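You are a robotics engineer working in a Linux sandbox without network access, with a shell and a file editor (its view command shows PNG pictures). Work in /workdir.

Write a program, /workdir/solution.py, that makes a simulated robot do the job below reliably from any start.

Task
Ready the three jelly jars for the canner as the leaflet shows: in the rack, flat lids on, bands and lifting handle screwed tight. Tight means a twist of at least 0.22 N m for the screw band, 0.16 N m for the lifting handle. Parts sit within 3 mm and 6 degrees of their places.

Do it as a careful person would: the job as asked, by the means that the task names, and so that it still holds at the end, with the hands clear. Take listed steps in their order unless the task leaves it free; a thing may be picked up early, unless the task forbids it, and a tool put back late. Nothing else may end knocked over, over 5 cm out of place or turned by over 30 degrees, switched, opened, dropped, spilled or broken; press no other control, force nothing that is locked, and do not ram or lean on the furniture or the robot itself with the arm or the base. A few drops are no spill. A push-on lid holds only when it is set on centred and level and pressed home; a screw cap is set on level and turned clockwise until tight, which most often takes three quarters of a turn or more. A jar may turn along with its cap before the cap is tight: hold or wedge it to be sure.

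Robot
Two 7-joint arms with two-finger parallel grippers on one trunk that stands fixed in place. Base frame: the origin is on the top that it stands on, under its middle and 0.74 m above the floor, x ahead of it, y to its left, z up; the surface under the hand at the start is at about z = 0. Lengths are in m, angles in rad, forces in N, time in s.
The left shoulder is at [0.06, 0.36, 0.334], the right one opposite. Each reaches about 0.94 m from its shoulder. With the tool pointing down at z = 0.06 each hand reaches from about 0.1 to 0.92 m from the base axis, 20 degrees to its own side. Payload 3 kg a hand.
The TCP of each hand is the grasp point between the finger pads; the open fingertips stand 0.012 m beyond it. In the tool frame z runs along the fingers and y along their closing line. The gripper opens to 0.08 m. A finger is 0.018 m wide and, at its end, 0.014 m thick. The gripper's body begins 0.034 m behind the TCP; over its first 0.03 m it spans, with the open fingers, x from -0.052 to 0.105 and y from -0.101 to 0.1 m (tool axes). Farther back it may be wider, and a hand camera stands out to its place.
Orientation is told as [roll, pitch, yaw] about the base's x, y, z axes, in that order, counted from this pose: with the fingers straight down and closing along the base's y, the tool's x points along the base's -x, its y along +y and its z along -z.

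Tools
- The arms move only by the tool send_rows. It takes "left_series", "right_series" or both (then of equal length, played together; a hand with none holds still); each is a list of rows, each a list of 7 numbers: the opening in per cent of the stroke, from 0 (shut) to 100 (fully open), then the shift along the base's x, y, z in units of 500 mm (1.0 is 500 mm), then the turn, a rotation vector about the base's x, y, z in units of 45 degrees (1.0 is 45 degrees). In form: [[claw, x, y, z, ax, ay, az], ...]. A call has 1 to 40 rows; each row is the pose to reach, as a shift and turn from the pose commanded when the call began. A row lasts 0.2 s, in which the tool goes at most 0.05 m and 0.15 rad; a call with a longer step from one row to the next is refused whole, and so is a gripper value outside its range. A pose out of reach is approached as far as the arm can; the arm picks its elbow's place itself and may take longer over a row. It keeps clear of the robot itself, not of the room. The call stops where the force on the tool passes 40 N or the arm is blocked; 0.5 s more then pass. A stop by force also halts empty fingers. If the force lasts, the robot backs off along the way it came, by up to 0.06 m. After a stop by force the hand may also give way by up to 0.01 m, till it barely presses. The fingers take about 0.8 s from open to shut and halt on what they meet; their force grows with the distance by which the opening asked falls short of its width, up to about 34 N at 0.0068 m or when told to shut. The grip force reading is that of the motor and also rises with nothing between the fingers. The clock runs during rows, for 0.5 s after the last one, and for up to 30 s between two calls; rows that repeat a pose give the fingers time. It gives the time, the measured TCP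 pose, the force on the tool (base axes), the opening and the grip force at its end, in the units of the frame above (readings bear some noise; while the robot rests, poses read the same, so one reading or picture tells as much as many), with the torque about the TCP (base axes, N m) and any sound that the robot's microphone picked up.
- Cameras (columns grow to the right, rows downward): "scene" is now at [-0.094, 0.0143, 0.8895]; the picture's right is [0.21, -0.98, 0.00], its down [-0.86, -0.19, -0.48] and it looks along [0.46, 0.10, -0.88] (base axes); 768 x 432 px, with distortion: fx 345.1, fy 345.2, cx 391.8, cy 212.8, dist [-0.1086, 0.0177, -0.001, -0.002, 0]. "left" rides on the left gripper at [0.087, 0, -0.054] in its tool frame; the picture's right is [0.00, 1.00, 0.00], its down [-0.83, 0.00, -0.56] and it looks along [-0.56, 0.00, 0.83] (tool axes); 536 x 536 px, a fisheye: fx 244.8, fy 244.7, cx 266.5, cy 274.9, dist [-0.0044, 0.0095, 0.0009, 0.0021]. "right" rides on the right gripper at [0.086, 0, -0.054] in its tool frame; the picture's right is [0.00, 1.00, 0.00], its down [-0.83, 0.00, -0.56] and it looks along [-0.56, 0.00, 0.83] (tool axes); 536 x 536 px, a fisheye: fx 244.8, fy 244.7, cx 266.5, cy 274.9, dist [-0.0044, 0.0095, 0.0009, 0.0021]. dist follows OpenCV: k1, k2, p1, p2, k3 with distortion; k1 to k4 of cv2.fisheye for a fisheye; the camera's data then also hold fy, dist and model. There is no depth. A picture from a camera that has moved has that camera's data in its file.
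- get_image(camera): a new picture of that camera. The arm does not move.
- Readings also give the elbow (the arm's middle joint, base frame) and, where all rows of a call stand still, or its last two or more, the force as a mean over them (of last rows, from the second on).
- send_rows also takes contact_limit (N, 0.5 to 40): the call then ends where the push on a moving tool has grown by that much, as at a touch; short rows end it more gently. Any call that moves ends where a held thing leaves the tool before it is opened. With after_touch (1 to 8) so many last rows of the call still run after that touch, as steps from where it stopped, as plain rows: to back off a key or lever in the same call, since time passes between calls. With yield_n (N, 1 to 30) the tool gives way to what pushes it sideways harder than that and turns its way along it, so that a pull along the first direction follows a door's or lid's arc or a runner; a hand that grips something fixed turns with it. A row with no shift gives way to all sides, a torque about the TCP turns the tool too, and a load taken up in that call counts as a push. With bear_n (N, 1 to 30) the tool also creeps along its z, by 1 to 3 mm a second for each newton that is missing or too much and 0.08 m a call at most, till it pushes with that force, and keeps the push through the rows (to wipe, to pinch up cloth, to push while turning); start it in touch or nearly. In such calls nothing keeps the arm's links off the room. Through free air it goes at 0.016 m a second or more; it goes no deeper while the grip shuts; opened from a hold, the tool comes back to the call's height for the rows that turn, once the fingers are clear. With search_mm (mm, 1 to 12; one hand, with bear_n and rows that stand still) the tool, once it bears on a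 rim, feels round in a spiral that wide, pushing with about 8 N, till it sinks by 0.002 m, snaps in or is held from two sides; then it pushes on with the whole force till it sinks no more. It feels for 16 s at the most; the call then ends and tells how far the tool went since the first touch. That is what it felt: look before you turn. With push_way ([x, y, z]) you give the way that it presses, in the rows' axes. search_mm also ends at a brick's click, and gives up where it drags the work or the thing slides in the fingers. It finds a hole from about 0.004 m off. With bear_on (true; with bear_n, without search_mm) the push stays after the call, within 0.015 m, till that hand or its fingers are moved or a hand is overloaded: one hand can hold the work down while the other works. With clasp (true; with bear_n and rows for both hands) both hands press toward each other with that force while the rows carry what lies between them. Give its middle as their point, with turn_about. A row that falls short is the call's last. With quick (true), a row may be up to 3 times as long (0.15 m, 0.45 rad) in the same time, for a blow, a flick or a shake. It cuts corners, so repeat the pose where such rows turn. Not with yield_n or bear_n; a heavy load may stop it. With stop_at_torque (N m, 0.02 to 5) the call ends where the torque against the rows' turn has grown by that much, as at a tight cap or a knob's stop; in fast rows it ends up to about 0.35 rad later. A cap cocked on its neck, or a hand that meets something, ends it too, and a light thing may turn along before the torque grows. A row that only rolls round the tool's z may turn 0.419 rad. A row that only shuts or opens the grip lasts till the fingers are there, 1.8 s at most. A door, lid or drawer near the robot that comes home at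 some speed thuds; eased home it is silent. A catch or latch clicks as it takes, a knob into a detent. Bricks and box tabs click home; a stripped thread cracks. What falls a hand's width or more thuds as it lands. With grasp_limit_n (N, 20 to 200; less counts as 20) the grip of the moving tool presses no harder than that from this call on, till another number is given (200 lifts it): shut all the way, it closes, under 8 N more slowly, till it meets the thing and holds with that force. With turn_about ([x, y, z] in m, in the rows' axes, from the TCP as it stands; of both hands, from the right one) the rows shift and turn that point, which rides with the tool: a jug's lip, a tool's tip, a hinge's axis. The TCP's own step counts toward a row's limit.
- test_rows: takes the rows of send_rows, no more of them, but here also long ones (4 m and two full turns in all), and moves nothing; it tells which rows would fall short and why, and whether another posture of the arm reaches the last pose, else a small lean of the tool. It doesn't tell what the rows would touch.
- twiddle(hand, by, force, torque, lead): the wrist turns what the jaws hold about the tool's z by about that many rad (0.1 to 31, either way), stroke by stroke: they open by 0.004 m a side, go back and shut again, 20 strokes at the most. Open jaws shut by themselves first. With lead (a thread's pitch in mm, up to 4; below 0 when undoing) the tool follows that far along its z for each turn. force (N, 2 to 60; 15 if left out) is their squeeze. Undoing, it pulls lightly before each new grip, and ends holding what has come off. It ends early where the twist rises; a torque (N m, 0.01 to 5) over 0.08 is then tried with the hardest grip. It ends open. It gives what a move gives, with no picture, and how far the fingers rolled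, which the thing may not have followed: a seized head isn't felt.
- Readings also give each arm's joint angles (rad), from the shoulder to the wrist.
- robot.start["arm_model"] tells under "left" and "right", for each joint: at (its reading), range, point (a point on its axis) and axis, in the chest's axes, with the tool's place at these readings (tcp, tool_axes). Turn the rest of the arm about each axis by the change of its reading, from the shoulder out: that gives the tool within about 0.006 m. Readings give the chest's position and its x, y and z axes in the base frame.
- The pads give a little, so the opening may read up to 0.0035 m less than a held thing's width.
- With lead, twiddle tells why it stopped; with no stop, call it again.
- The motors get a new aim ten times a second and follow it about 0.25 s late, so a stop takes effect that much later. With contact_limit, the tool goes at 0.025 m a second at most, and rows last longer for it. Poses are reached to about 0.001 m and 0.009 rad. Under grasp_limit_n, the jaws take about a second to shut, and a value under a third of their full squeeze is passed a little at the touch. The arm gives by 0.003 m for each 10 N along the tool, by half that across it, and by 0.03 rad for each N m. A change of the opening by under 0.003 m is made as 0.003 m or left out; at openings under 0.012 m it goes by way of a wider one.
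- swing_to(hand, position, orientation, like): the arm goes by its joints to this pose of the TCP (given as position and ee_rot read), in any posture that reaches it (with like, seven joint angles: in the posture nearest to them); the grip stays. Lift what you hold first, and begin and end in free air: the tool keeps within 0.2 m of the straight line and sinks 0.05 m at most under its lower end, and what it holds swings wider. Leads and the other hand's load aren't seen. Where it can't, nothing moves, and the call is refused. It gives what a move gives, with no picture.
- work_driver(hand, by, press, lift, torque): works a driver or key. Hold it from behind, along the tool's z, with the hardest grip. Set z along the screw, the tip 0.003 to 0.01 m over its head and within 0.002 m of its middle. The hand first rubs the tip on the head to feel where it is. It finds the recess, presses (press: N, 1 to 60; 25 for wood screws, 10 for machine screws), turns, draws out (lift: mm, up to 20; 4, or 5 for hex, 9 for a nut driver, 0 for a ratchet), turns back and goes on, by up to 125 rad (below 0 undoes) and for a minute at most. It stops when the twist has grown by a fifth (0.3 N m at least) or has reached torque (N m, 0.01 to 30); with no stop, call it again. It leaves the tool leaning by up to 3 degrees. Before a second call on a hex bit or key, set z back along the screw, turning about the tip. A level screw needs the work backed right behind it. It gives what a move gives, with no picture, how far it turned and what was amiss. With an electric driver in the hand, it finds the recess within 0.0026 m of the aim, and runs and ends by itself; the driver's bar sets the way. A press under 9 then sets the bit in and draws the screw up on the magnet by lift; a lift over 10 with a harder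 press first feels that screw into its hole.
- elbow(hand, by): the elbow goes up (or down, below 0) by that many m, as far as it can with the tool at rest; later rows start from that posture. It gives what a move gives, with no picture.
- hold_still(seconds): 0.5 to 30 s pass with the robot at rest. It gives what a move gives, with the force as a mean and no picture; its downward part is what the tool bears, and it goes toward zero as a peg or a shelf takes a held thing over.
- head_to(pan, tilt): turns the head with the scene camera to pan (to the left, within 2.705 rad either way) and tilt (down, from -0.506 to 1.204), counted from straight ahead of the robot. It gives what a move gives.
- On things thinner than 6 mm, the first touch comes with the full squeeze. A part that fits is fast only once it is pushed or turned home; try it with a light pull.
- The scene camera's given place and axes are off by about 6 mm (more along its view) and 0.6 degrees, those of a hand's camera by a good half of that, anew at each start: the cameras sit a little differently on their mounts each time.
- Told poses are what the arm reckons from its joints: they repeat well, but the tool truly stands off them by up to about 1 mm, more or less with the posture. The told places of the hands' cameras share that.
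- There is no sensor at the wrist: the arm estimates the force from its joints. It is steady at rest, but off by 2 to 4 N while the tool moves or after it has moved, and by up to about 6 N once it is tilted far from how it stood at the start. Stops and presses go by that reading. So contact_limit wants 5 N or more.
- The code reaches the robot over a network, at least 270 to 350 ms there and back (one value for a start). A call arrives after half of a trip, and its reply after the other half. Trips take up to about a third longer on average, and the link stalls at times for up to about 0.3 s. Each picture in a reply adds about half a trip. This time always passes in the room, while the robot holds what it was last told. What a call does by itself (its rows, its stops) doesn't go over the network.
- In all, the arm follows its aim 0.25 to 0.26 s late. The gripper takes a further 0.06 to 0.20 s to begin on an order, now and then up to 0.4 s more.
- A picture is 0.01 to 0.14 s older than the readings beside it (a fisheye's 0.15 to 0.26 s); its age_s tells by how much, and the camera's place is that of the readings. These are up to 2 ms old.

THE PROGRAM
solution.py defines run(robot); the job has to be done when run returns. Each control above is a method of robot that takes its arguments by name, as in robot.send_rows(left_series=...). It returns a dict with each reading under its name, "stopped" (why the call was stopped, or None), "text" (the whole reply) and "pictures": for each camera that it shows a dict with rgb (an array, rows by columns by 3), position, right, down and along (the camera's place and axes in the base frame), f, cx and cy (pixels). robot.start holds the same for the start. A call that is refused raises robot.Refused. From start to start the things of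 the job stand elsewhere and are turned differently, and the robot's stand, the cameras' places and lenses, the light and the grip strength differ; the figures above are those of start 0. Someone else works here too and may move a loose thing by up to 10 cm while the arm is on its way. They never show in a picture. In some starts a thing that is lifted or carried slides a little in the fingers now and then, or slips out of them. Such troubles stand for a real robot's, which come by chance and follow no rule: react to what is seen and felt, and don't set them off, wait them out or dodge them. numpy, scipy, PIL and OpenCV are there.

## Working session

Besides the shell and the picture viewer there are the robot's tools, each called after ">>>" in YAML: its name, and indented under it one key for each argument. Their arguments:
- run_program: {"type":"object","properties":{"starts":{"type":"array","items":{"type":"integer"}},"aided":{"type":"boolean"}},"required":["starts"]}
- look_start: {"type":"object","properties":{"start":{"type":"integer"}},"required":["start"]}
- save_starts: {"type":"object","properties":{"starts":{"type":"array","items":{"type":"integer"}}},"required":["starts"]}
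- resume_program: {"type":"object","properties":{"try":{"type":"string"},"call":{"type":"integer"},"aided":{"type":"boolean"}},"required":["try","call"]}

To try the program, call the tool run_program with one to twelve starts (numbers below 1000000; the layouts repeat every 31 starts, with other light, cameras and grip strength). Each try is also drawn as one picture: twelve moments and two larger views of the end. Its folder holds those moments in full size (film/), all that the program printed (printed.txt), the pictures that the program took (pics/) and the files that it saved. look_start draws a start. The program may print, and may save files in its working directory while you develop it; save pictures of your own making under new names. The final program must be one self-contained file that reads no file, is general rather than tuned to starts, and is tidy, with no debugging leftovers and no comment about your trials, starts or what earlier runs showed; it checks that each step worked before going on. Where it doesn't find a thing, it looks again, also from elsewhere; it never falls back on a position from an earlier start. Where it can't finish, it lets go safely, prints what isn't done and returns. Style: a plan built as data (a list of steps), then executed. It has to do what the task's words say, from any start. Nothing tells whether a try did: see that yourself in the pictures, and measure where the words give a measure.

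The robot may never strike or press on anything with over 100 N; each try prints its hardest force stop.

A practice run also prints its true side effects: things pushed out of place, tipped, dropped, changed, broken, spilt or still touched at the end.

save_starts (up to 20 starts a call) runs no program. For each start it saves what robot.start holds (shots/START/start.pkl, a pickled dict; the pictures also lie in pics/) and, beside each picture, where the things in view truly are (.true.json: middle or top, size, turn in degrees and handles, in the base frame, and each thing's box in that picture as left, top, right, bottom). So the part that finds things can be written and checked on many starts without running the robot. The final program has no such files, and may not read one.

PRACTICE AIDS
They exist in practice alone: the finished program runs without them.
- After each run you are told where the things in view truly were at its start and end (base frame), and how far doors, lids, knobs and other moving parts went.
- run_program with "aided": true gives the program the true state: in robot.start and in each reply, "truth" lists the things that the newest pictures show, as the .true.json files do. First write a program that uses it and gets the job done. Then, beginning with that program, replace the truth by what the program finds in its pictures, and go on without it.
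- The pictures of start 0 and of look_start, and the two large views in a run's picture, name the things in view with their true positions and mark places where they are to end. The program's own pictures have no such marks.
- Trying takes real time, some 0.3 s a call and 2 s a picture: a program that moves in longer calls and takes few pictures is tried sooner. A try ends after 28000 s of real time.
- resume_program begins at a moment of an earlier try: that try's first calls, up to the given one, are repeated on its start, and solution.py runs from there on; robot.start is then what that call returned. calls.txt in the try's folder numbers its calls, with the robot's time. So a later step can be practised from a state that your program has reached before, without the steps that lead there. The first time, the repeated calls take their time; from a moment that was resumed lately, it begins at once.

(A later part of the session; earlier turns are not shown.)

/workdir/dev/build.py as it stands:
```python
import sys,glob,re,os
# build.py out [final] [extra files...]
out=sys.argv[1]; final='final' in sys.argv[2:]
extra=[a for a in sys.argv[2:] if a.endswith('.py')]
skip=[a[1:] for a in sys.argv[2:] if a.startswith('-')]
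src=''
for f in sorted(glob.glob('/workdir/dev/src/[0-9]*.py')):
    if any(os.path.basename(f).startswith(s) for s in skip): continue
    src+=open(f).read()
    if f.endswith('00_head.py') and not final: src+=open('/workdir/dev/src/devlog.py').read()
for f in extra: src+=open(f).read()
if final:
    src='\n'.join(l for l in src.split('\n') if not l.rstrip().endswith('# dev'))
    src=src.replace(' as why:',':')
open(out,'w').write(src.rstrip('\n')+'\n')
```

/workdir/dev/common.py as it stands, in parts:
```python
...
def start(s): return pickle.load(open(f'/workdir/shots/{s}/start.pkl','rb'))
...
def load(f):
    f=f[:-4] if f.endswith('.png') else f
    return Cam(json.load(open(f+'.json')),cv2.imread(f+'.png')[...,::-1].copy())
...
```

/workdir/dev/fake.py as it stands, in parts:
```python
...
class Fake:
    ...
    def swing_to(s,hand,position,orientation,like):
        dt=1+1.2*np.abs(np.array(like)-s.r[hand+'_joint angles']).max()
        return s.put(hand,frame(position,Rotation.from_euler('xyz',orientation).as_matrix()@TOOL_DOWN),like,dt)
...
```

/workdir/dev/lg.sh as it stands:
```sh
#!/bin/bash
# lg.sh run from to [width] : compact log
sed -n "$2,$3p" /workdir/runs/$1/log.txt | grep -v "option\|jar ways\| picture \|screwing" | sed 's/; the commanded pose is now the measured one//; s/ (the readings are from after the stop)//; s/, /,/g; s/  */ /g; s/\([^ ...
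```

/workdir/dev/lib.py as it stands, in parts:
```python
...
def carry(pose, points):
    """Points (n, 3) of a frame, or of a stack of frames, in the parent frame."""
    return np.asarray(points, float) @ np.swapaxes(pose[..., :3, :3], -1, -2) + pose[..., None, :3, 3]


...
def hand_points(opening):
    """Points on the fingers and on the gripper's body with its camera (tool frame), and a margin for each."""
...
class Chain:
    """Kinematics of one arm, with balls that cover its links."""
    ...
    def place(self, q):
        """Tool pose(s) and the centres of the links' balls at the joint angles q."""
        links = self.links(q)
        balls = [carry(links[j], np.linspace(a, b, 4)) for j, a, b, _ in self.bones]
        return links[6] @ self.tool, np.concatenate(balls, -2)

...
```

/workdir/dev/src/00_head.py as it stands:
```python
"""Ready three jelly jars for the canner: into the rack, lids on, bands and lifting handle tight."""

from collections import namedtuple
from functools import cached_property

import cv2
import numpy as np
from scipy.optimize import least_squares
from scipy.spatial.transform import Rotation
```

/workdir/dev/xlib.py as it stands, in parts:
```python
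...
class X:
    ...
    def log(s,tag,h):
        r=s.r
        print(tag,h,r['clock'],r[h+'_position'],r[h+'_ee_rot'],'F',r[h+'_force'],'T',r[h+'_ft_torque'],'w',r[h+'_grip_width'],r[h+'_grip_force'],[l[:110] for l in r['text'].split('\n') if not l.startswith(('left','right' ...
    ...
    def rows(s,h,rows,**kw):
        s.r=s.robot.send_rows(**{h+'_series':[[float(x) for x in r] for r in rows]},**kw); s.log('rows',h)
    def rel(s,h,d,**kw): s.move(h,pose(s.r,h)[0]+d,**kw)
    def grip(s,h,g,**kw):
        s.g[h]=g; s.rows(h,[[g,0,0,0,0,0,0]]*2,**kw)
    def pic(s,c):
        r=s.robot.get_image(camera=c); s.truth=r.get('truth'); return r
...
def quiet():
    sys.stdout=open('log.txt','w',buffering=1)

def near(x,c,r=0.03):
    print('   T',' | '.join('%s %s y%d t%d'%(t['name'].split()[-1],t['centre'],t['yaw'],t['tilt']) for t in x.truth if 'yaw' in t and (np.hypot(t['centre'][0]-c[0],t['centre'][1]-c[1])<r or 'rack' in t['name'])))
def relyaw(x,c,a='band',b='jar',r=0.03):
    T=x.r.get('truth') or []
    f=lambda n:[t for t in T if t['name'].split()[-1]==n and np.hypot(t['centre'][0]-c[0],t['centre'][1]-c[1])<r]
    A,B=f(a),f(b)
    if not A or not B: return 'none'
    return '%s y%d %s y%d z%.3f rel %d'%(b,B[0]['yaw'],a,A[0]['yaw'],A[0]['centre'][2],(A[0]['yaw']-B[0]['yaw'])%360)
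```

```bash
cd /workdir; a=$(grep -n "#543 " runs/023_start4/log.txt | head -1 | cut -d: -f1); dev/lg.sh 023_start4 $a $((a+14)) 230; cat dev/common.py | head -30; python3 dev/build.py dev/lib.py; cat > /tmp/t1.py <<'E'
import sys,pickle; sys.path.insert(0,'/workdir/dev')
import numpy as np, lib as L
S=pickle.load(open('/workdir/shots/1/start.pkl','rb'))
c=L.Chain(S['arm_model']['right'],np.array(S['chest position']))
for a,b in (([1.89,.18,-1.2,2.64,.36,.47,1.46],[1.18,.1,-.52,2.64,.2,.48,-1.05]),([1.18,.1,-.52,2.64,.2,.48,-1.05],[.59,.02,.04,2.64,-.0,.48,-3.55])):
    q=np.linspace(a,b,8); T=c.place(q)[0]
    print(T[:,:3,3].round(4), L.carry(T,L.hand_points(0.07)[0])[...,2].min(-1).round(4))
E
python3 /tmp/t1.py
```

```text
 #543 r 1208.2 [.3369,.1701,.0658] [-.002,-.005,1.878] F [-3.9,-9.8,28.9] Tz .03 w .0554 q [.85,.58,.23,2.03,-.23,.56,-.64] 
 turned 3.02 [('band',[.336,.17,.065],-117.0,0),('jar',[.336,.17,.034],101.0,0),('rack',[.364,.213,.013],-93.0,0)]
 #544 r 1211.5 [.3367,.1704,.0645] [.002,-.004,-.298] F [-4.9,-5.4,28.7] Tz .12 w .0554 q [1.28,.58,-.19,2.02,.19,.55,1.26] 
 turned 5.20 [('band',[.336,.17,.064],119.0,0),('jar',[.336,.17,.034],101.0,0),('rack',[.364,.213,.013],-93.0,0)]
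 #545 r 1213.8 [.3366,.1705,.0642] [.004,-.004,-.298] F [.2,2.4,-.4] Tz .15 w .0693 q [1.28,.58,-.19,2.02,.19,.55,1.26] 
 #546 r 1215.4 [.3366,.1685,.1219] [.0,.002,-.304] F [1.2,.3,.3] Tz -.11 w .0695 q [1.3,.45,-.21,2.05,.15,.66,1.29] 
route right [.3367 .1704 .1401] [ .28 .61 .86 2.01 -.64 .82 -3.39] 2
 #547 r 1222.0 [.532,.2156,.31] [-.375,.281,3.035] F [.1,.8,-.7] Tz .17 w .0695 q [.43,.47,.52,1.7,-.42,.59,-1.95] 
import json,pickle,glob,numpy as np,cv2
def truth(s):
    th={}
    for c in ('scene','left','right'):
        for t in json.load(open(f'/workdir/shots/{s}/pics/000_{c}.true.json'))['things']:
            if 'centre' in t: th[(t['name'],tuple(t['centre']))]=t
    return [t for k,t in sorted(th.items())]
def start(s): return pickle.load(open(f'/workdir/shots/{s}/start.pkl','rb'))
class Cam:
    def __init__(s,d,rgb=None):
        s.p=np.array(d['position'],float); s.R=np.array([d['right'],d['down'],d['along']],float).T
        u,_,vt=np.linalg.svd(s.R); s.R=u@vt
        s.f=np.array([d['f'],d['fy']]); s.c=np.array([d['cx'],d['cy']]); s.k=np.array(d['dist'],float); s.fish=d['model']=='fisheye'
        s.rgb=d.get('rgb') if rgb is None else rgb
    def proj(s,P):
        q=(np.asarray(P,float)-s.p)@s.R
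        if s.fish:
            r=np.hypot(q[...,0],q[...,1])+1e-12; t=np.arctan2(r,q[...,2]); t2=t*t
            td=t*(1+t2*(s.k[0]+t2*(s.k[1]+t2*(s.k[2]+t2*s.k[3]))))
            return q[...,:2]*(td/r)[...,None]*s.f+s.c
        x=q[...,0]/q[...,2];y=q[...,1]/q[...,2];r2=x*x+y*y;k=s.k
        m=1+r2*(k[0]+r2*(k[1]+r2*k[4]))
        return np.stack([x*m+2*k[2]*x*y+k[3]*(r2+2*x*x),y*m+k[2]*(r2+2*y*y)+2*k[3]*x*y],-1)*s.f+s.c
def load(f):
    f=f[:-4] if f.endswith('.png') else f
    return Cam(json.load(open(f+'.json')),cv2.imread(f+'.png')[...,::-1].copy())
def ortho(cam,o,u,v,w,h,res,grid=0.01,gm=0.7):
    o,u,v=map(np.array,(o,u,v))
    a=(np.arange(int(w/res))+.5)*res-w/2; b=(np.arange(int(h/res))+.5)*res-h/2
    P=o+a[None,:,None]*u-b[:,None,None]*v
[[ 0.4032 -0.1129  0.1231]
 [ 0.4003 -0.1139  0.118 ]
 [ 0.3977 -0.1144  0.1141]
 [ 0.3955 -0.1144  0.1114]
 [ 0.3937 -0.114   0.1098]
 [ 0.3924 -0.1132  0.1093]
 [ 0.3917 -0.1123  0.1098]
 [ 0.3915 -0.1113  0.1113]] [0.1107 0.1048 0.1006 0.0983 0.0968 0.095  0.0946 0.0958]
[[ 0.3915 -0.1113  0.1113]
 [ 0.3924 -0.1103  0.114 ]
 [ 0.3938 -0.1094  0.1172]
 [ 0.3956 -0.1086  0.121 ]
 [ 0.3978 -0.108   0.1251]
 [ 0.4002 -0.1077  0.1296]
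 [ 0.403  -0.1076  0.1343]
 [ 0.4059 -0.1078  0.1392]] [0.0958 0.0987 0.1027 0.1076 0.1127 0.1167 0.1217 0.1272]
```

```bash
cd /workdir; sed -n 192,203p runs/023_start1/calls.txt | cut -c1-250; cp solution.py dev/sol_023.py; cat > dev/e1.py <<'E'
import sys; sys.path.insert(0,'/workdir/dev')
E
cat dev/xlib.py > solution.py; cat >> solution.py <<'E'

def run(robot):
    quiet(); x=X(robot); h='right'; c=(0.406,-0.11)
    def T():
        x.truth=x.r.get('truth'); near(x,c,0.05)
    def roll(by,pace,g=0,**k):
        n=int(abs(by)/pace)+1
        x.rows(h,[[g,0,0,0,0,0,-by*i/n/(np.pi/4)] for i in range(1,n+1)],**k); T()
    x.grip(h,0); T()
    x.rows(h,[[0]*7]*5,bear_n=28.,push_way=[0,0,-1.]); T()
    roll(5.2,0.2,bear_n=28.,stop_at_torque=0.3)
    x.pic('scene'); near(x,c,0.05)
    x.grip(h,87.5); T()
    x.pic('scene'); near(x,c,0.05)
    x.pic('right'); near(x,c,0.05)
    x.rel(h,np.array([0,0,0.07]),v=0.025); T()
    x.pic('scene'); near(x,c,0.05)
    x.pic('right'); near(x,c,0.05)
    x.r=robot.swing_to(hand=h,position=[.3922,-.1105,.1117],orientation=[.068,.005,1.54],like=[1.09,.1,-.43,2.64,.18,.48,-1.04]); x.log('swing',h); T()
    x.pic('scene'); near(x,c,0.05)
    x.pic('right'); near(x,c,0.05)
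    x.r=robot.swing_to(hand=h,position=[.4051,-.1088,.1401],orientation=[0,0,-2.107],like=[.29,.02,.34,2.64,-.01,.48,-3.54]); x.log('swing',h); T()
    x.pic('right'); near(x,c,0.05)
E
```

```text
192 376.9 s get_image
193 378.4 s send_rows
194 380.5 s send_rows
195 382.1 s send_rows
196 384.0 s send_rows
197 391.5 s send_rows
198 393.8 s send_rows
199 395.5 s send_rows
200 400.9 s swing_to
201 405.3 s swing_to
202 405.6 s get_image
203 407.5 s send_rows
```

>>> resume_program:
  try: "023_start1"
  call: 194
  aided: true

```text
start 1: the program ran to its end; ended at 408 s after 15 calls; force stops 0; side effects: none; picture: runs/024_start1/film.png
truly, at the start (base frame, m): canning rack middle [0.352, -0.11, 0.013], turned -90.0 degrees; currant jelly jar middle [0.261, 0.164, 0.031], turned -151.0 degrees; flat lid middle [0.287, -0.287, 0.029], turned -100.0 degrees; currant jelly jar middle [0.273, 0.046, 0.043], turned 49.0 degrees; flat lid middle [0.374, -0.303, 0.029], turned -100.0 degrees; currant jelly jar middle [0.424, 0.204, 0.027], turned -1.0 degrees; flat lid middle [0.46, -0.319, 0.029], turned -100.0 degrees; lifting handle middle [0.524, 0.063, 0.013], turned 170.0 degrees; screw band middle [0.25, -0.405, 0.02], turned -100.0 degrees; screw band middle [0.344, -0.418, 0.02], turned -105.0 degrees; screw band middle [0.445, -0.404, 0.02], turned -100.0 degrees; canning leaflet middle [0.636, -0.11, 0.133], turned -89.0 degrees; lid board middle [0.366, -0.346, 0.014], turned -100.0 degrees; yellow t-shirt middle [0.537, -0.585, 0.006], its own corners (two of the hem, then the upper outer ends) [[0.371, -0.709, 0.002], [0.703, -0.709, 0.002], [0.605, -0.606, 0.005], [0.468, -0.601, 0.005]], the middle of its top edge [0.537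, -0.685, 0.006], 51% lying open; jar board middle [0.363, 0.085, 0.02], turned -89.0 degrees
truly, at the end (base frame, m): canning rack middle [0.353, -0.11, 0.013], turned -90.0 degrees; currant jelly jar middle [0.328, -0.064, 0.034], turned 164.0 degrees; flat lid middle [0.435, -0.091, 0.049], turned -69.0 degrees; currant jelly jar middle [0.41, -0.106, 0.038], turned -44.0 degrees; flat lid middle [0.328, -0.064, 0.065], turned -86.0 degrees; currant jelly jar middle [0.327, -0.155, 0.034], turned -70.0 degrees; flat lid middle [0.328, -0.156, 0.065], turned -116.0 degrees; lifting handle middle [0.524, 0.063, 0.013], turned 170.0 degrees; screw band middle [0.25, -0.405, 0.02], turned -100.0 degrees; screw band middle [0.344, -0.418, 0.02], turned -105.0 degrees; screw band middle [0.434, -0.091, 0.049], turned -28.0 degrees; canning leaflet middle [0.636, -0.11, 0.133], turned -89.0 degrees; jar board middle [0.363, 0.085, 0.02], turned -89.0 degrees; lid board middle [0.366, -0.346, 0.014], turned -100.0 degrees
```

```bash
cd /workdir; cat runs/024_start1/log.txt | sed 's/, /,/g; s/\([^0-9]\)0\./\1./g' | cut -c1-230; ls runs/024_start1/pics runs/024_start1/film
```

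```text
rows right 382.1 [.4052,-.1106,.0742] [.002,-.007,-2.176] F [-.5,-1.4,.1] T [.13,.07,.15] w .0554 23.7 
   T rack [.352,-.11,.013] y-90 t0 | lid [.405,-.112,.065] y-71 t0 | jar [.405,-.111,.034] y-10 t0 | band [.405,-.111,.068] y-56 t0
rows right 384.0 [.4064,-.1097,.0733] [.012,.0,-2.178] F [-7.0,-4.3,27.1] T [.07,-.2,.0] w .0554 24.1 
   T rack [.352,-.11,.013] y-90 t0 | lid [.406,-.111,.065] y-71 t1 | jar [.405,-.111,.034] y-11 t1 | band [.406,-.11,.068] y-55 t1
rows right 390.6 [.4053,-.1087,.0637] [-.002,-.006,-1.087] F [-9.0,.6,24.6] T [-.08,.05,.16] w .0554 23.6 
   T rack [.353,-.11,.013] y-90 t0 | lid [.406,-.11,.065] y-73 t0 | jar [.406,-.11,.034] y-13 t0 | band [.406,-.11,.064] y9 t0
   T rack [.353,-.11,.013] y-90 t0 | lid [.406,-.11,.065] y-73 t0 | jar [.406,-.11,.034] y-13 t0 | band [.406,-.11,.064] y9 t0
rows right 393.4 [.4053,-.1085,.0634] [.002,-.005,-1.089] F [2.3,.0,-4.0] T [.02,.1,.12] w .0701 .1 
   T rack [.353,-.11,.013] y-90 t0 | lid [.399,-.113,.067] y-74 t5 | jar [.402,-.111,.036] y-13 t5 | band [.4,-.113,.066] y9 t5
   T rack [.353,-.11,.013] y-90 t0 | lid [.399,-.113,.067] y-74 t5 | jar [.402,-.111,.036] y-13 t5 | band [.4,-.113,.066] y9 t5
   T rack [.353,-.11,.013] y-90 t0 | lid [.399,-.113,.067] y-74 t5 | jar [.402,-.111,.036] y-13 t5 | band [.4,-.113,.066] y9 t5
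move right 396.0 [.4056,-.1107,.1258] [.0,-.005,-1.089] F [.3,-.6,-1.1] T [.0,.04,-.06] w .0703 .1 
   T rack [.353,-.11,.013] y-90 t0 | lid [.435,-.091,.049] y-69 t68 | jar [.41,-.106,.038] y-44 t69 | band [.434,-.091,.049] y-28 t69
   T rack [.353,-.11,.013] y-90 t0 | lid [.435,-.091,.049] y-69 t68 | jar [.41,-.106,.038] y-44 t69 | band [.434,-.091,.049] y-28 t69
   T rack [.353,-.11,.013] y-90 t0 | jar [.41,-.106,.038] y-44 t69 | band [.434,-.091,.049] y-28 t69
swing right 401.4 [.3918,-.1106,.1111] [.07,.009,1.54] F [-1.0,-.8,.4] T [.14,-.03,.12] w .0703 .0 
   T rack [.353,-.11,.013] y-90 t0 | jar [.41,-.106,.038] y-44 t69 | band [.434,-.091,.049] y-28 t69
   T rack [.353,-.11,.013] y-90 t0 | jar [.41,-.106,.038] y-44 t69 | band [.434,-.091,.049] y-28 t69
   T rack [.353,-.11,.013] y-90 t0 | jar [.41,-.106,.038] y-44 t69 | band [.434,-.091,.049] y-28 t69
swing right 406.9 [.4049,-.1083,.1405] [-.004,.0,-2.102] F [-.5,-.1,-1.0] T [-.01,-.01,.14] w .0703 .0 
   T rack [.353,-.11,.013] y-90 t0 | jar [.41,-.106,.038] y-44 t69 | band [.434,-.091,.049] y-28 t69
   T rack [.353,-.11,.013] y-90 t0 | lid [.435,-.091,.049] y-69 t68 | jar [.41,-.106,.038] y-44 t69 | band [.434,-.091,.049] y-28 t69
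runs/024_start1/film:
00_0s.png
01_22s.png
02_42s.png
03_76s.png
04_102s.png
05_123s.png
06_180s.png
07_217s.png
08_274s.png
09_342s.png
10_391s.png
11_408s.png

runs/024_start1/pics:
234_scene.json
234_scene.png
236_scene.json
236_scene.png
237_right.json
237_right.png
239_scene.json
239_scene.png
240_right.json
240_right.png
242_scene.json
242_scene.png
243_right.json
243_right.png
245_right.json
245_right.png
```

View /workdir/runs/024_start1/pics/237_right.png

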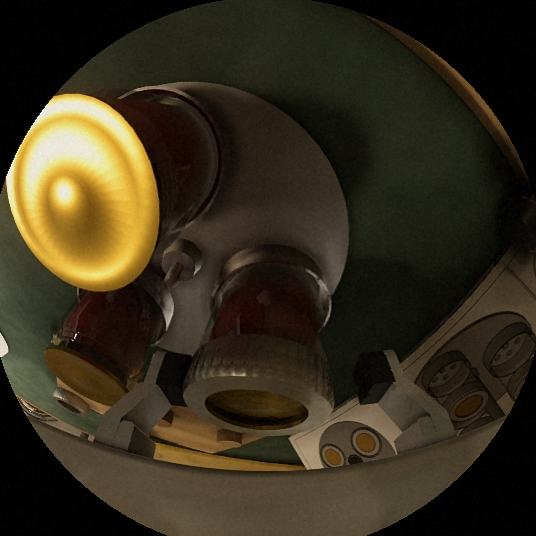

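```bash
cd /workdir; cat dev/xlib.py > solution.py; cat >> solution.py <<'E'

def run(robot):
    quiet(); x=X(robot); h='right'; c=(0.406,-0.11)
    def T():
        x.truth=x.r.get('truth'); print('      ',relyaw(x,c), [(t['centre'],t['tilt']) for t in x.truth if t['name'].endswith(('jar','rack')) and np.hypot(t['centre'][0]-c[0],t['centre'][1]-c[1])<0.06 and t['centre'][1]>-0.125 and t['centre'][1]<-0.09], np.round(x.r[h+'_joint angles'],2))
    def roll(by,pace,g=0,dz=0,**k):
        n=int(abs(by)/pace)+1
        x.rows(h,[[g,0,0,dz*i/n/0.5,0,0,-by*i/n/(np.pi/4)] for i in range(1,n+1)],**k); T()
    def press(f,n=5): x.rows(h,[[0]*7]*n,bear_n=f,push_way=[0,0,-1.]); T()
    x.grip(h,0); T()
    roll(5.2,0.3,bear_n=8.)
    x.grip(h,87.5); T()
    roll(-3.6,0.4,g=87.5)
    x.grip(h,0); T()
    roll(2.1,0.3,bear_n=8.)
    press(24.)
    x.rows(h,[[0]*7]*3); T()
    for k in range(6):
        roll(0.2,0.05,bear_n=24.)
    x.grip(h,87.5); T()
    x.rel(h,np.array([0,0,0.07]),v=0.025); T()
E
```

```text
(no output)
```

>>> resume_program:
  try: "023_start1"
  call: 194
  aided: true

```text
start 1: the program ran to its end; ended at 414 s after 16 calls; force stops 0; side effects: none; picture: runs/025_start1/film.png
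truly, at the start (base frame, m): canning rack middle [0.352, -0.11, 0.013], turned -90.0 degrees; currant jelly jar middle [0.261, 0.164, 0.031], turned -151.0 degrees; flat lid middle [0.287, -0.287, 0.029], turned -100.0 degrees; currant jelly jar middle [0.273, 0.046, 0.043], turned 49.0 degrees; flat lid middle [0.374, -0.303, 0.029], turned -100.0 degrees; currant jelly jar middle [0.424, 0.204, 0.027], turned -1.0 degrees; flat lid middle [0.46, -0.319, 0.029], turned -100.0 degrees; lifting handle middle [0.524, 0.063, 0.013], turned 170.0 degrees; screw band middle [0.25, -0.405, 0.02], turned -100.0 degrees; screw band middle [0.344, -0.418, 0.02], turned -105.0 degrees; screw band middle [0.445, -0.404, 0.02], turned -100.0 degrees; canning leaflet middle [0.636, -0.11, 0.133], turned -89.0 degrees; lid board middle [0.366, -0.346, 0.014], turned -100.0 degrees; yellow t-shirt middle [0.537, -0.585, 0.006], its own corners (two of the hem, then the upper outer ends) [[0.371, -0.709, 0.002], [0.703, -0.709, 0.002], [0.605, -0.606, 0.005], [0.468, -0.601, 0.005]], the middle of its top edge [0.537, -0.685, 0.006], 51% lying open; jar board middle [0.363, 0.085, 0.02], turned -89.0 degrees
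truly, at the end (base frame, m): canning rack middle [0.353, -0.11, 0.013], turned -90.0 degrees; currant jelly jar middle [0.328, -0.064, 0.034], turned 164.0 degrees; flat lid middle [0.406, -0.109, 0.065], turned -99.0 degrees; currant jelly jar middle [0.406, -0.109, 0.034], turned -38.0 degrees; flat lid middle [0.328, -0.064, 0.065], turned -86.0 degrees; currant jelly jar middle [0.328, -0.155, 0.034], turned -71.0 degrees; flat lid middle [0.328, -0.156, 0.065], turned -116.0 degrees; lifting handle middle [0.524, 0.063, 0.013], turned 170.0 degrees; screw band middle [0.25, -0.405, 0.02], turned -100.0 degrees; screw band middle [0.344, -0.418, 0.02], turned -105.0 degrees; screw band middle [0.406, -0.109, 0.062], turned 178.0 degrees; canning leaflet middle [0.636, -0.11, 0.133], turned -89.0 degrees; jar board middle [0.363, 0.085, 0.02], turned -89.0 degrees; lid board middle [0.366, -0.346, 0.014], turned -100.0 degrees
```

```bash
cd /workdir; cat runs/025_start1/log.txt | sed 's/, /,/g; s/\([^0-9]\)0\./\1./g' | cut -c1-200
```

```text
rows right 382.1 [.4052,-.1106,.0742] [.002,-.007,-2.176] F [-.5,-1.4,.1] T [.13,.07,.15] w .0554 23.7 
       jar y-10 band y-56 z.068 rel 314 [([.352,-.11,.013],0),([.405,-.111,.034],0)] [ .6   .22  .03  2.63 -.03  .3  -3.46]
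rows right 386.6 [.4055,-.1098,.0695] [.005,-.002,-1.091] F [-1.4,-1.2,7.6] T [.2,.13,.14] w .0554 23.9 
       jar y-19 band y7 z.064 rel 26 [([.353,-.11,.013],0),([.406,-.11,.034],0)] [ 1.48  .34 -.73  2.59  .67  .36  1.24]
rows right 388.6 [.4054,-.1099,.0695] [.004,-.004,-1.091] F [-.5,-2.2,-1.1] T [.22,-.05,.15] w .0703 .1 
       jar y-18 band y7 z.064 rel 25 [([.353,-.11,.013],0),([.404,-.111,.034],0)] [ 1.49  .34 -.73  2.59  .67  .36  1.24]
rows right 391.4 [.405,-.11,.0673] [.0,.0,2.516] F [.4,-2.5,-.3] T [.16,.13,.15] w .0703 .2 
       jar y-18 band y7 z.064 rel 25 [([.353,-.11,.013],0),([.404,-.111,.034],0)] [ .71  .24 -.07  2.63  .06  .28 -1.93]
rows right 393.1 [.405,-.1101,.0672] [.0,-.002,2.508] F [-.1,-2.5,-.6] T [.26,.1,.18] w .0554 24.3 
       jar y-18 band y7 z.064 rel 25 [([.353,-.11,.013],0),([.405,-.11,.034],0)] [ .7   .24 -.07  2.63  .06  .27 -1.93]
rows right 395.6 [.4051,-.1103,.0655] [.005,-.002,.408] F [-4.2,-1.2,6.9] T [-.06,.19,.13] w .0554 24.3 
       jar y-24 band y-113 z.063 rel 271 [([.353,-.11,.013],0),([.406,-.11,.034],1)] [ 1.1   .27 -.39  2.62  .38  .29 -.06]
rows right 397.4 [.406,-.1097,.063] [.005,-.009,.407] F [-5.1,-2.3,22.3] T [-.16,.2,.09] w .0557 24.4 
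       jar y-25 band y-113 z.062 rel 272 [([.353,-.11,.013],0),([.406,-.11,.034],0)] [ 1.09  .28 -.38  2.62  .4   .28 -.07]
rows right 398.9 [.406,-.1096,.0629] [.005,-.009,.407] F [-5.6,-2.0,23.2] T [-.18,.19,.1] w .0557 23.7 
       jar y-25 band y-113 z.062 rel 272 [([.353,-.11,.013],0),([.406,-.11,.034],0)] [ 1.09  .28 -.38  2.62  .4   .28 -.07]
rows right 400.7 [.4061,-.1094,.0626] [.002,-.011,.213] F [-7.3,-4.5,23.9] T [.07,.05,.15] w .0557 23.8 
       jar y-25 band y-124 z.062 rel 261 [([.353,-.11,.013],0),([.406,-.11,.034],0)] [ 1.13  .29 -.42  2.61  .42  .28  .11]
rows right 402.5 [.4062,-.1094,.0625] [.002,-.007,.01] F [-6.6,-3.9,23.5] T [-.12,-.07,.12] w .0554 23.8 
       jar y-25 band y-136 z.062 rel 249 [([.353,-.11,.013],0),([.406,-.11,.034],0)] [ 1.18  .3  -.46  2.61  .46  .29  .28]
rows right 404.4 [.406,-.1094,.0622] [.002,-.007,-.192] F [-6.4,-2.9,25.0] T [-.04,.13,.11] w .0554 24.2 
       jar y-25 band y-147 z.062 rel 238 [([.353,-.11,.013],0),([.406,-.11,.034],0)] [ 1.22  .3  -.49  2.6   .49  .3   .46]
rows right 406.2 [.406,-.1094,.062] [.001,-.005,-.389] F [-8.5,-2.4,24.8] T [-.12,-.14,.13] w .0554 23.8 
       jar y-25 band y-159 z.062 rel 226 [([.353,-.11,.013],0),([.406,-.109,.034],0)] [ 1.26  .31 -.52  2.6   .53  .3   .64]
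rows right 408.0 [.406,-.1092,.0618] [.0,-.005,-.589] F [-6.1,-3.8,25.7] T [.12,.07,.28] w .0554 23.8 
       jar y-27 band y-170 z.061 rel 217 [([.353,-.11,.013],0),([.406,-.109,.034],0)] [ 1.3   .32 -.56  2.6   .56  .31  .81]
rows right 409.9 [.406,-.1094,.0617] [.0,-.005,-.786] F [-7.2,-3.0,25.7] T [-.18,-.01,.24] w .0554 24.2 
       jar y-37 band y179 z.061 rel 216 [([.353,-.11,.013],0),([.406,-.109,.034],0)] [ 1.34  .33 -.59  2.59  .59  .32  .99]
rows right 412.3 [.4058,-.1094,.0619] [.0,-.005,-.791] F [-2.2,-1.6,-.5] T [.15,-.3,.1] w .0706 .0 
       jar y-38 band y178 z.062 rel 216 [([.353,-.11,.013],0),([.406,-.109,.034],0)] [ 1.34  .33 -.6   2.59  .59  .32  .99]
move right 414.0 [.406,-.1104,.1239] [.0,-.005,-.791] F [-1.4,-.5,.2] T [.11,-.06,-.03] w .0706 .0 
       jar y-38 band y178 z.062 rel 216 [([.353,-.11,.013],0),([.406,-.109,.034],0)] [ 1.55  .1  -.89  2.64  .18  .44  1.29]
```

```bash
cd /workdir; for r in runs/0{0,1}*_start*; do n=$(cat $r/log.txt $r/printed.txt 2>/dev/null | grep -c " rel "); [ $n -gt 0 ] && echo $r $n; done; cat dev/th2.py | head -60
```

```text
runs/011_start0 48
runs/012_start0 26
runs/013_start0 28
runs/014_start0 28
runs/015_start0 16
runs/016_start0 74
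from th import *
runs=sys.argv[2:]
for name,s,A,B,T in datasets(runs,sys.argv[1]=='old'):
    W=world(s,A,B,T); h=[t for t in T if 'handle' in t['name']][0]; out=[]
    for o,V in ((1,A),(-1,B)):
        area=L.Area(np.array([0.35,W.rack[1,3]+0.23*o,0]),0.31,W.leaflet,W.rack)
        for g in L.HANDLE.guesses(V,area):
            p,sc=L.best_fit(V,L.HANDLE,g,hiders=W.hiders())
            knob=L.carry(p,np.vstack([L.ring(0.012,z,8) for z in (0.043,0.049,0.055)])); tube=L.carry(p,np.linspace(-0.055,0.03,10)[:,None]*L.Z)
            e=1000*(p[:3,3]-h['centre'])
            out.append((sc*L.HANDLE.likeness(V,p),'%s %s sc %.2f dark %.2f metal %.2f darker %.2f tilt %.0f/%d'%('TRUE' if np.linalg.norm(e)<8 else '    ',e.round(0),sc,L.seen(V,'dark',knob).mean(),1-L.seen(V,'felt',tube).mean(),L.seen(V,'light',tube).mean()-L.seen(V,'light',knob).mean(),np.degrees(L.tilt_of(p)),h['tilt'])))
    print(name,len(out))
    for sc,t in sorted(out,reverse=True)[:3]: print('   %.2f'%sc,t)
```

```bash
cd /workdir; for r in 012 013 014 015; do echo == $r; grep -v "^   T" runs/${r}_start0/log.txt | sed 's/, /,/g; s/\([^0-9]\)0\./\1./g; s/; the commanded pose is now the measured one//' | paste -sd' ' | sed 's/rows /\n/g; s/move /\nM /g' | sed 's/^\(left\|right\) //; s/  */ /g' | cut -c1-200 | tail -34; done
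```

```text
== 012
0 [0 0 0] {'bear_n': 15} [.4102,.0954,.0668] [.011,-.009,.47] [-.1,1.1,15.0] .11 jar y-95 band y86 z.062 rel 181 [.356,.093] -89.0 [0] 0.3 [0 0 0] {'bear_n': 15} [.4095,.0949,.0665] [.014,.0,.167] [-.
== 013

295.6 [.411,.1,.0665] [.017,.004,-.375] F [-.1,-.8,.6] T [-.04,-.19,-.07] w .0717 .0 ['stops so far: 1,the hardest at 44 N'] 
M right 297.3 [.4104,.0992,.1628] [.017,.004,-.375] F [-.3,-.7,1.2] T [.13,-.13,-.26] w .0717 .1 ['stops so far: 1,the hardest at 44 N'] 
M right 300.4 [.4205,-.2994,.3005] [-.003,.003,.0] F [-.4,-.4,-.3] T [.1,-.15,-.24] w .0717 .1 ['stops so far: 1,the hardest at 44 N'] 0 [ . . -.002] {} [.359,.0987,.1433] [.002,.001,2.094] [.3,.2,.7]
== 014
0 {} [.3587,.0976,.129] [-.002,.0,2.267] [1.6,.5,.0] -.04 .056 -3.311 rack y-90 handle y32 z.075 rel 122 [.359,.097] -4.5 {} [.3591,.097,.1245] [.002,-.003,.14] [1.8,1.3,.4] -.18 .056 .866 rack y-90 h
== 015
0.75 {'bear_n': 20,'stop_at_torque': .3} [.3594,.0972,.1228] [.002,-.005,-.611] [-4.5,5.6,21.7] .03 .0329 .117 rack y-90 handle y-64 z.073 rel 26 [.36,.097] 0.75 {'bear_n': 20,'stop_at_torque': .3} [.
```

```bash
cd /workdir; for r in 012 ; do echo == $r; grep " rel " runs/${r}_start0/log.txt | sed 's/, /,/g; s/\([^0-9]\)0\./\1./g; s/; the commanded pose is now the measured one//; s/  */ /g' | cut -c1-200 | tail -34; done; echo; grep " rel " runs/011_start0/log.txt | sed 's/, /,/g; s/\([^0-9]\)0\./\1./g; s/; the commanded pose is now the measured one//; s/  */ /g' | cut -c1-170 | tail -48
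```

```text
== 012
0 [0 0 0] {'bear_n': 15} [.4102,.0954,.0668] [.011,-.009,.47] [-.1,1.1,15.0] .11 jar y-95 band y86 z.062 rel 181 [.356,.093] -89.0 [0] 
0.3 [0 0 0] {'bear_n': 15} [.4095,.0949,.0665] [.014,.0,.167] [-.6,-3.2,15.7] -.14 jar y-98 band y68 z.062 rel 166 [.356,.093] -89.0 [0] 
0 [. .001 . ] {'bear_n': 15} [.4096,.0952,.0666] [.011,.002,.168] [-2.3,-6.3,17.2] -.13 jar y-98 band y68 z.062 rel 166 [.356,.093] -89.0 [1] 
0.12 [0 0 0] {'bear_n': 15} [.4094,.0951,.0666] [.011,.004,.054] [-2.2,-7.3,16.2] .21 jar y-104 band y62 z.062 rel 166 [.356,.093] -89.0 [1] 
0 [. .001 . ] {'bear_n': 15} [.4095,.0954,.0667] [.009,.004,.051] [-1.8,-7.9,15.1] .13 jar y-104 band y62 z.062 rel 166 [.356,.093] -89.0 [1] 
0.12 [0 0 0] {'bear_n': 15} [.4096,.0952,.0667] [.007,.002,-.07] [-1.0,-7.1,16.1] .13 jar y-110 band y55 z.062 rel 165 [.356,.093] -89.0 [1] 
0 [. .001 . ] {'bear_n': 15} [.4099,.0959,.0669] [.004,.003,-.071] [-1.2,-6.5,14.4] .05 jar y-110 band y55 z.062 rel 165 [.356,.094] -89.0 [1] 
0.12 [0 0 0] {'bear_n': 15} [.4094,.0956,.0669] [.003,.005,-.191] [-2.2,-7.3,16.1] -.04 jar y-117 band y48 z.062 rel 165 [.356,.094] -89.0 [1] 
0 [. .001 . ] {'bear_n': 15} [.4095,.0971,.0668] [.005,.003,-.192] [-1.9,-6.3,15.5] -.09 jar y-117 band y48 z.062 rel 165 [.356,.095] -89.0 [1] 
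0.12 [0 0 0] {'bear_n': 15} [.41,.0973,.0668] [.004,.007,-.304] [-2.1,-7.0,15.4] .05 jar y-124 band y41 z.062 rel 165 [.356,.095] -89.0 [1] 
0 [. .001 . ] {'bear_n': 15} [.4103,.0984,.0669] [.004,.007,-.305] [-1.3,-6.2,14.5] .03 jar y-124 band y41 z.062 rel 165 [.356,.096] -89.0 [1] 
0.12 [0 0 0] {'bear_n': 15} [.41,.0979,.0669] [.005,.009,-.426] [-2.1,-7.0,16.6] .08 jar y-131 band y34 z.062 rel 165 [.356,.097] -89.0 [1] 
0 [. .001 . ] {'bear_n': 15} [.4101,.0989,.0669] [.004,.011,-.43] [-2.4,-7.1,14.8] -.01 jar y-131 band y34 z.062 rel 165 [.356,.097] -89.0 [1] 
0.12 [0 0 0] {'bear_n': 15} [.41,.0989,.067] [.002,.011,-.545] [-1.4,-5.9,14.4] .01 jar y-137 band y27 z.062 rel 164 [.356,.097] -89.0 [1] 
0 [. .001 . ] {'bear_n': 15} [.41,.0999,.0668] [.004,.009,-.546] [.5,-5.8,13.8] .04 jar y-137 band y27 z.062 rel 164 [.356,.098] -89.0 [1] 
0.12 [0 0 0] {'bear_n': 15} [.4103,.0999,.0668] [.0,.007,-.67] [-.5,-7.1,15.6] .09 jar y-144 band y20 z.062 rel 164 [.356,.099] -89.0 [1] 
0 [ . -.003 . ] {'bear_n': 30} [.4103,.0994,.0664] [.014,.012,-.67] [-2.7,-4.9,27.9] .0 jar y-144 band y20 z.062 rel 164 [.356,.099] -89.0 [0] 
-.3 [0 0 0] {'bear_n': 30} [.4104,.0997,.0666] [.016,.005,-.377] [-1.8,-6.2,30.3] -.16 jar y-143 band y37 z.062 rel 180 [.356,.099] -89.0 [0] 
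0 [ . . -.001] {} [.4105,.0997,.0666] [.016,.005,-.377] [-2.5,-4.6,32.1] -.16 jar y-143 band y37 z.062 rel 180 [.356,.099] -89.0 [0] 
0 [ . . -.001] {} [.4105,.0998,.0666] [.016,.005,-.375] [-3.2,-5.3,34.6] -.13 jar y-143 band y37 z.062 rel 180 [.356,.099] -89.0 [0] 
0 [ . . -.001] {} [.4105,.0998,.0666] [.016,.003,-.375] [-4.0,-6.1,37.2] -.13 jar y-143 band y37 z.062 rel 180 [.356,.099] -89.0 [0] 
0 [ . . -.001] {} [.4106,.0999,.0665] [.016,.003,-.375] [-4.6,-6.9,39.6] -.12 jar y-143 band y37 z.062 rel 180 [.356,.099] -89.0 [0] 
0 [ . . -.001] {} [.4105,.1002,.0667] [.017,.004,-.373] [-.6,-1.2,3.4] -.07 jar y-143 band y37 z.062 rel 180 [.357,.099] -89.0 [0] ['stops so far: 1,the hardest at 44 N','stopped in row 3 (right hand)
0 [ . . -.001] {} [.4105,.1001,.0667] [.017,.004,-.373] [-1.4,-2.3,5.3] -.05 jar y-143 band y37 z.062 rel 180 [.357,.099] -89.0 [0] ['stops so far: 1,the hardest at 44 N']
0 [ . . -.001] {} [.4106,.1002,.0667] [.017,.003,-.375] [-2.0,-3.1,7.8] -.05 jar y-143 band y37 z.062 rel 180 [.357,.099] -89.0 [0] ['stops so far: 1,the hardest at 44 N']
0 [ . . -.001] {} [.4106,.1002,.0667] [.017,.004,-.374] [-2.8,-3.8,10.2] -.05 jar y-143 band y37 z.062 rel 180 [.357,.099] -89.0 [0] ['stops so far: 1,the hardest at 44 N']

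0 {'bear_n': 4} [.4088,.0943,.0673] .468 [1.1,1.5,3.5] .01 jar y-95 band y86 z.062 rel 181 
0.15 {'bear_n': 4} [.4085,.0944,.0673] .318 [1.2,-.1,4.2] -.13 jar y-99 band y77 z.062 rel 176 
0.15 {'bear_n': 4} [.4085,.0946,.0673] .168 [.3,-.1,4.6] -.06 jar y-107 band y68 z.062 rel 175 
0.15 {'bear_n': 4} [.4086,.0944,.0672] .021 [-.8,-.9,3.7] .1 jar y-115 band y60 z.062 rel 175 
0 {'bear_n': 30} [.4094,.095,.0667] .023 [-4.3,-7.1,29.8] .1 jar y-114 band y60 z.062 rel 174 
-.2 {'bear_n': 30} [.4103,.0954,.0668] .215 [-3.0,-5.7,32.6] -.32 jar y-113 band y71 z.062 rel 184 
0 {'bear_n': 7} [.4086,.0947,.0671] .218 [1.0,1.5,7.2] -.15 jar y-112 band y71 z.062 rel 183 
0.15 {'bear_n': 7} [.4087,.0944,.067] .07 [1.5,.2,6.6] -.03 jar y-114 band y63 z.062 rel 177 
0.15 {'bear_n': 7} [.409,.0948,.067] -.079 [-1.2,-.5,6.5] -.06 jar y-116 band y54 z.062 rel 170 
0.15 {'bear_n': 7} [.4089,.0942,.0669] -.232 [-1.7,-1.0,8.0] -.12 jar y-124 band y45 z.062 rel 169 
0 {'bear_n': 30} [.4098,.0943,.0667] -.234 [-5.6,-5.1,30.5] -.17 jar y-124 band y45 z.062 rel 169 
-.2 {'bear_n': 30} [.4103,.0948,.0669] -.035 [-3.0,-4.3,29.8] -.12 jar y-123 band y56 z.062 rel 179 
0 {'bear_n': 10} [.4091,.0944,.0668] -.035 [.6,1.2,9.7] -.04 jar y-123 band y57 z.062 rel 180 
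0.15 {'bear_n': 10} [.4086,.0939,.0666] -.185 [-.4,-1.7,9.3] -.02 jar y-124 band y48 z.062 rel 172 
0.15 {'bear_n': 10} [.4091,.0943,.0666] -.326 [-.6,-2.1,9.5] -.05 jar y-128 band y40 z.062 rel 168 
0.15 {'bear_n': 10} [.4093,.0943,.0666] -.484 [-.8,-1.3,11.1] -.08 jar y-137 band y31 z.062 rel 168 
0 {'bear_n': 30} [.4096,.0943,.0664] -.483 [-4.4,-7.5,30.5] -.03 jar y-136 band y31 z.062 rel 167 
-.2 {'bear_n': 30} [.4106,.0944,.0664] -.286 [-1.1,-6.8,28.9] -.05 jar y-134 band y42 z.062 rel 176 
0 {'bear_n': 13} [.4103,.0947,.0666] -.284 [.9,-2.9,14.5] -.04 jar y-134 band y42 z.062 rel 176 
0.15 {'bear_n': 13} [.4094,.0946,.0667] -.43 [-1.8,-2.6,13.8] -.05 jar y-136 band y34 z.062 rel 170 
0.15 {'bear_n': 13} [.4095,.0944,.0666] -.574 [-.7,-2.9,13.7] .05 jar y-141 band y26 z.062 rel 167 
0.15 {'bear_n': 13} [.4092,.0939,.0667] -.728 [-1.4,-2.8,14.0] .02 jar y-149 band y17 z.062 rel 166 
0 {'bear_n': 30} [.4095,.0939,.0665] -.728 [-4.2,-6.4,30.5] -.01 jar y-149 band y17 z.062 rel 166 
-.2 {'bear_n': 30} [.4103,.0944,.0666] -.538 [-4.3,-6.5,29.2] -.24 jar y-148 band y28 z.062 rel 176 
0 {'bear_n': 16} [.4102,.0947,.0668] -.536 [-.9,-3.0,16.6] -.22 jar y-148 band y28 z.062 rel 176 
0.15 {'bear_n': 16} [.4099,.0944,.0666] -.681 [-1.1,-3.8,17.7] .11 jar y-149 band y19 z.062 rel 168 
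0.15 {'bear_n': 16} [.4094,.0941,.0667] -.824 [-1.6,-3.1,16.5] .04 jar y-154 band y11 z.062 rel 165 
0.15 {'bear_n': 16} [.4098,.0941,.0667] -.976 [-1.7,-4.5,16.3] -.13 jar y-163 band y3 z.062 rel 166 
0 {'bear_n': 30} [.4097,.0941,.0665] -.977 [-4.3,-7.9,31.8] -.18 jar y-163 band y2 z.062 rel 165 
-.2 {'bear_n': 30} [.4099,.0945,.0666] -.786 [-3.9,-7.8,30.7] -.14 jar y-162 band y13 z.062 rel 175 
0 {'bear_n': 20} [.4098,.0946,.0667] -.784 [-1.4,-4.9,20.9] -.1 jar y-162 band y13 z.062 rel 175 
0.15 {'bear_n': 20} [.4096,.0943,.0665] -.929 [-2.5,-5.0,22.5] .06 jar y-163 band y5 z.062 rel 168 
0.15 {'bear_n': 20} [.4096,.094,.0665] -1.073 [-2.1,-4.9,21.1] .04 jar y-168 band y-3 z.062 rel 165 
0.15 {'bear_n': 20} [.4095,.094,.0666] -1.225 [-3.4,-5.0,22.0] .05 jar y-176 band y-12 z.062 rel 164 
0 {'bear_n': 30} [.4097,.0941,.0665] -1.227 [-4.7,-6.3,28.4] .01 jar y-176 band y-12 z.062 rel 164 
-.2 {'bear_n': 30} [.4106,.0942,.0666] -1.033 [-3.9,-7.3,31.1] .01 jar y-174 band y-1 z.062 rel 173 
0 {'bear_n': 25} [.4106,.0943,.0667] -1.033 [-2.4,-4.8,23.8] .02 jar y-174 band y-1 z.062 rel 173 
0.15 {'bear_n': 25} [.4099,.0943,.0667] -1.18 [-2.4,-5.2,22.7] -.02 jar y-175 band y-9 z.062 rel 166 
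0.15 {'bear_n': 25} [.4096,.0945,.0667] -1.326 [-4.4,-5.0,24.9] .06 jar y179 band y-18 z.062 rel 163 
0.15 {'bear_n': 25} [.4096,.0941,.0667] -1.475 [-3.3,-5.4,24.3] .06 jar y171 band y-26 z.062 rel 163 
0 {'bear_n': 30} [.4099,.0943,.0667] -1.477 [-6.0,-7.1,30.3] .01 jar y171 band y-26 z.062 rel 163 
-.2 {'bear_n': 30} [.4104,.0943,.0667] -1.283 [-4.1,-7.4,30.4] -.11 jar y172 band y-15 z.062 rel 173 
0 {'bear_n': 30} [.4102,.0945,.0665] -1.281 [-2.7,-6.4,26.9] -.06 jar y172 band y-15 z.062 rel 173 
0.15 {'bear_n': 30} [.41,.0946,.0664] -1.424 [-5.1,-6.7,30.0] -.06 jar y172 band y-23 z.062 rel 165 
0.15 {'bear_n': 30} [.4093,.0946,.0665] -1.574 [-5.4,-7.3,29.8] .13 jar y166 band y-32 z.062 rel 162 
0.15 {'bear_n': 30} [.4095,.0947,.0665] -1.723 [-4.7,-6.6,30.3] .17 jar y158 band y-41 z.062 rel 161 
0 {'bear_n': 30} [.4095,.0949,.0665] -1.728 [-4.2,-5.9,28.0] .02 jar y158 band y-41 z.062 rel 161 
-.2 {'bear_n': 30} [.4102,.0943,.0663] -1.537 [-4.9,-7.9,30.1] -.37 jar y168 band y-30 z.062 rel 162 
```

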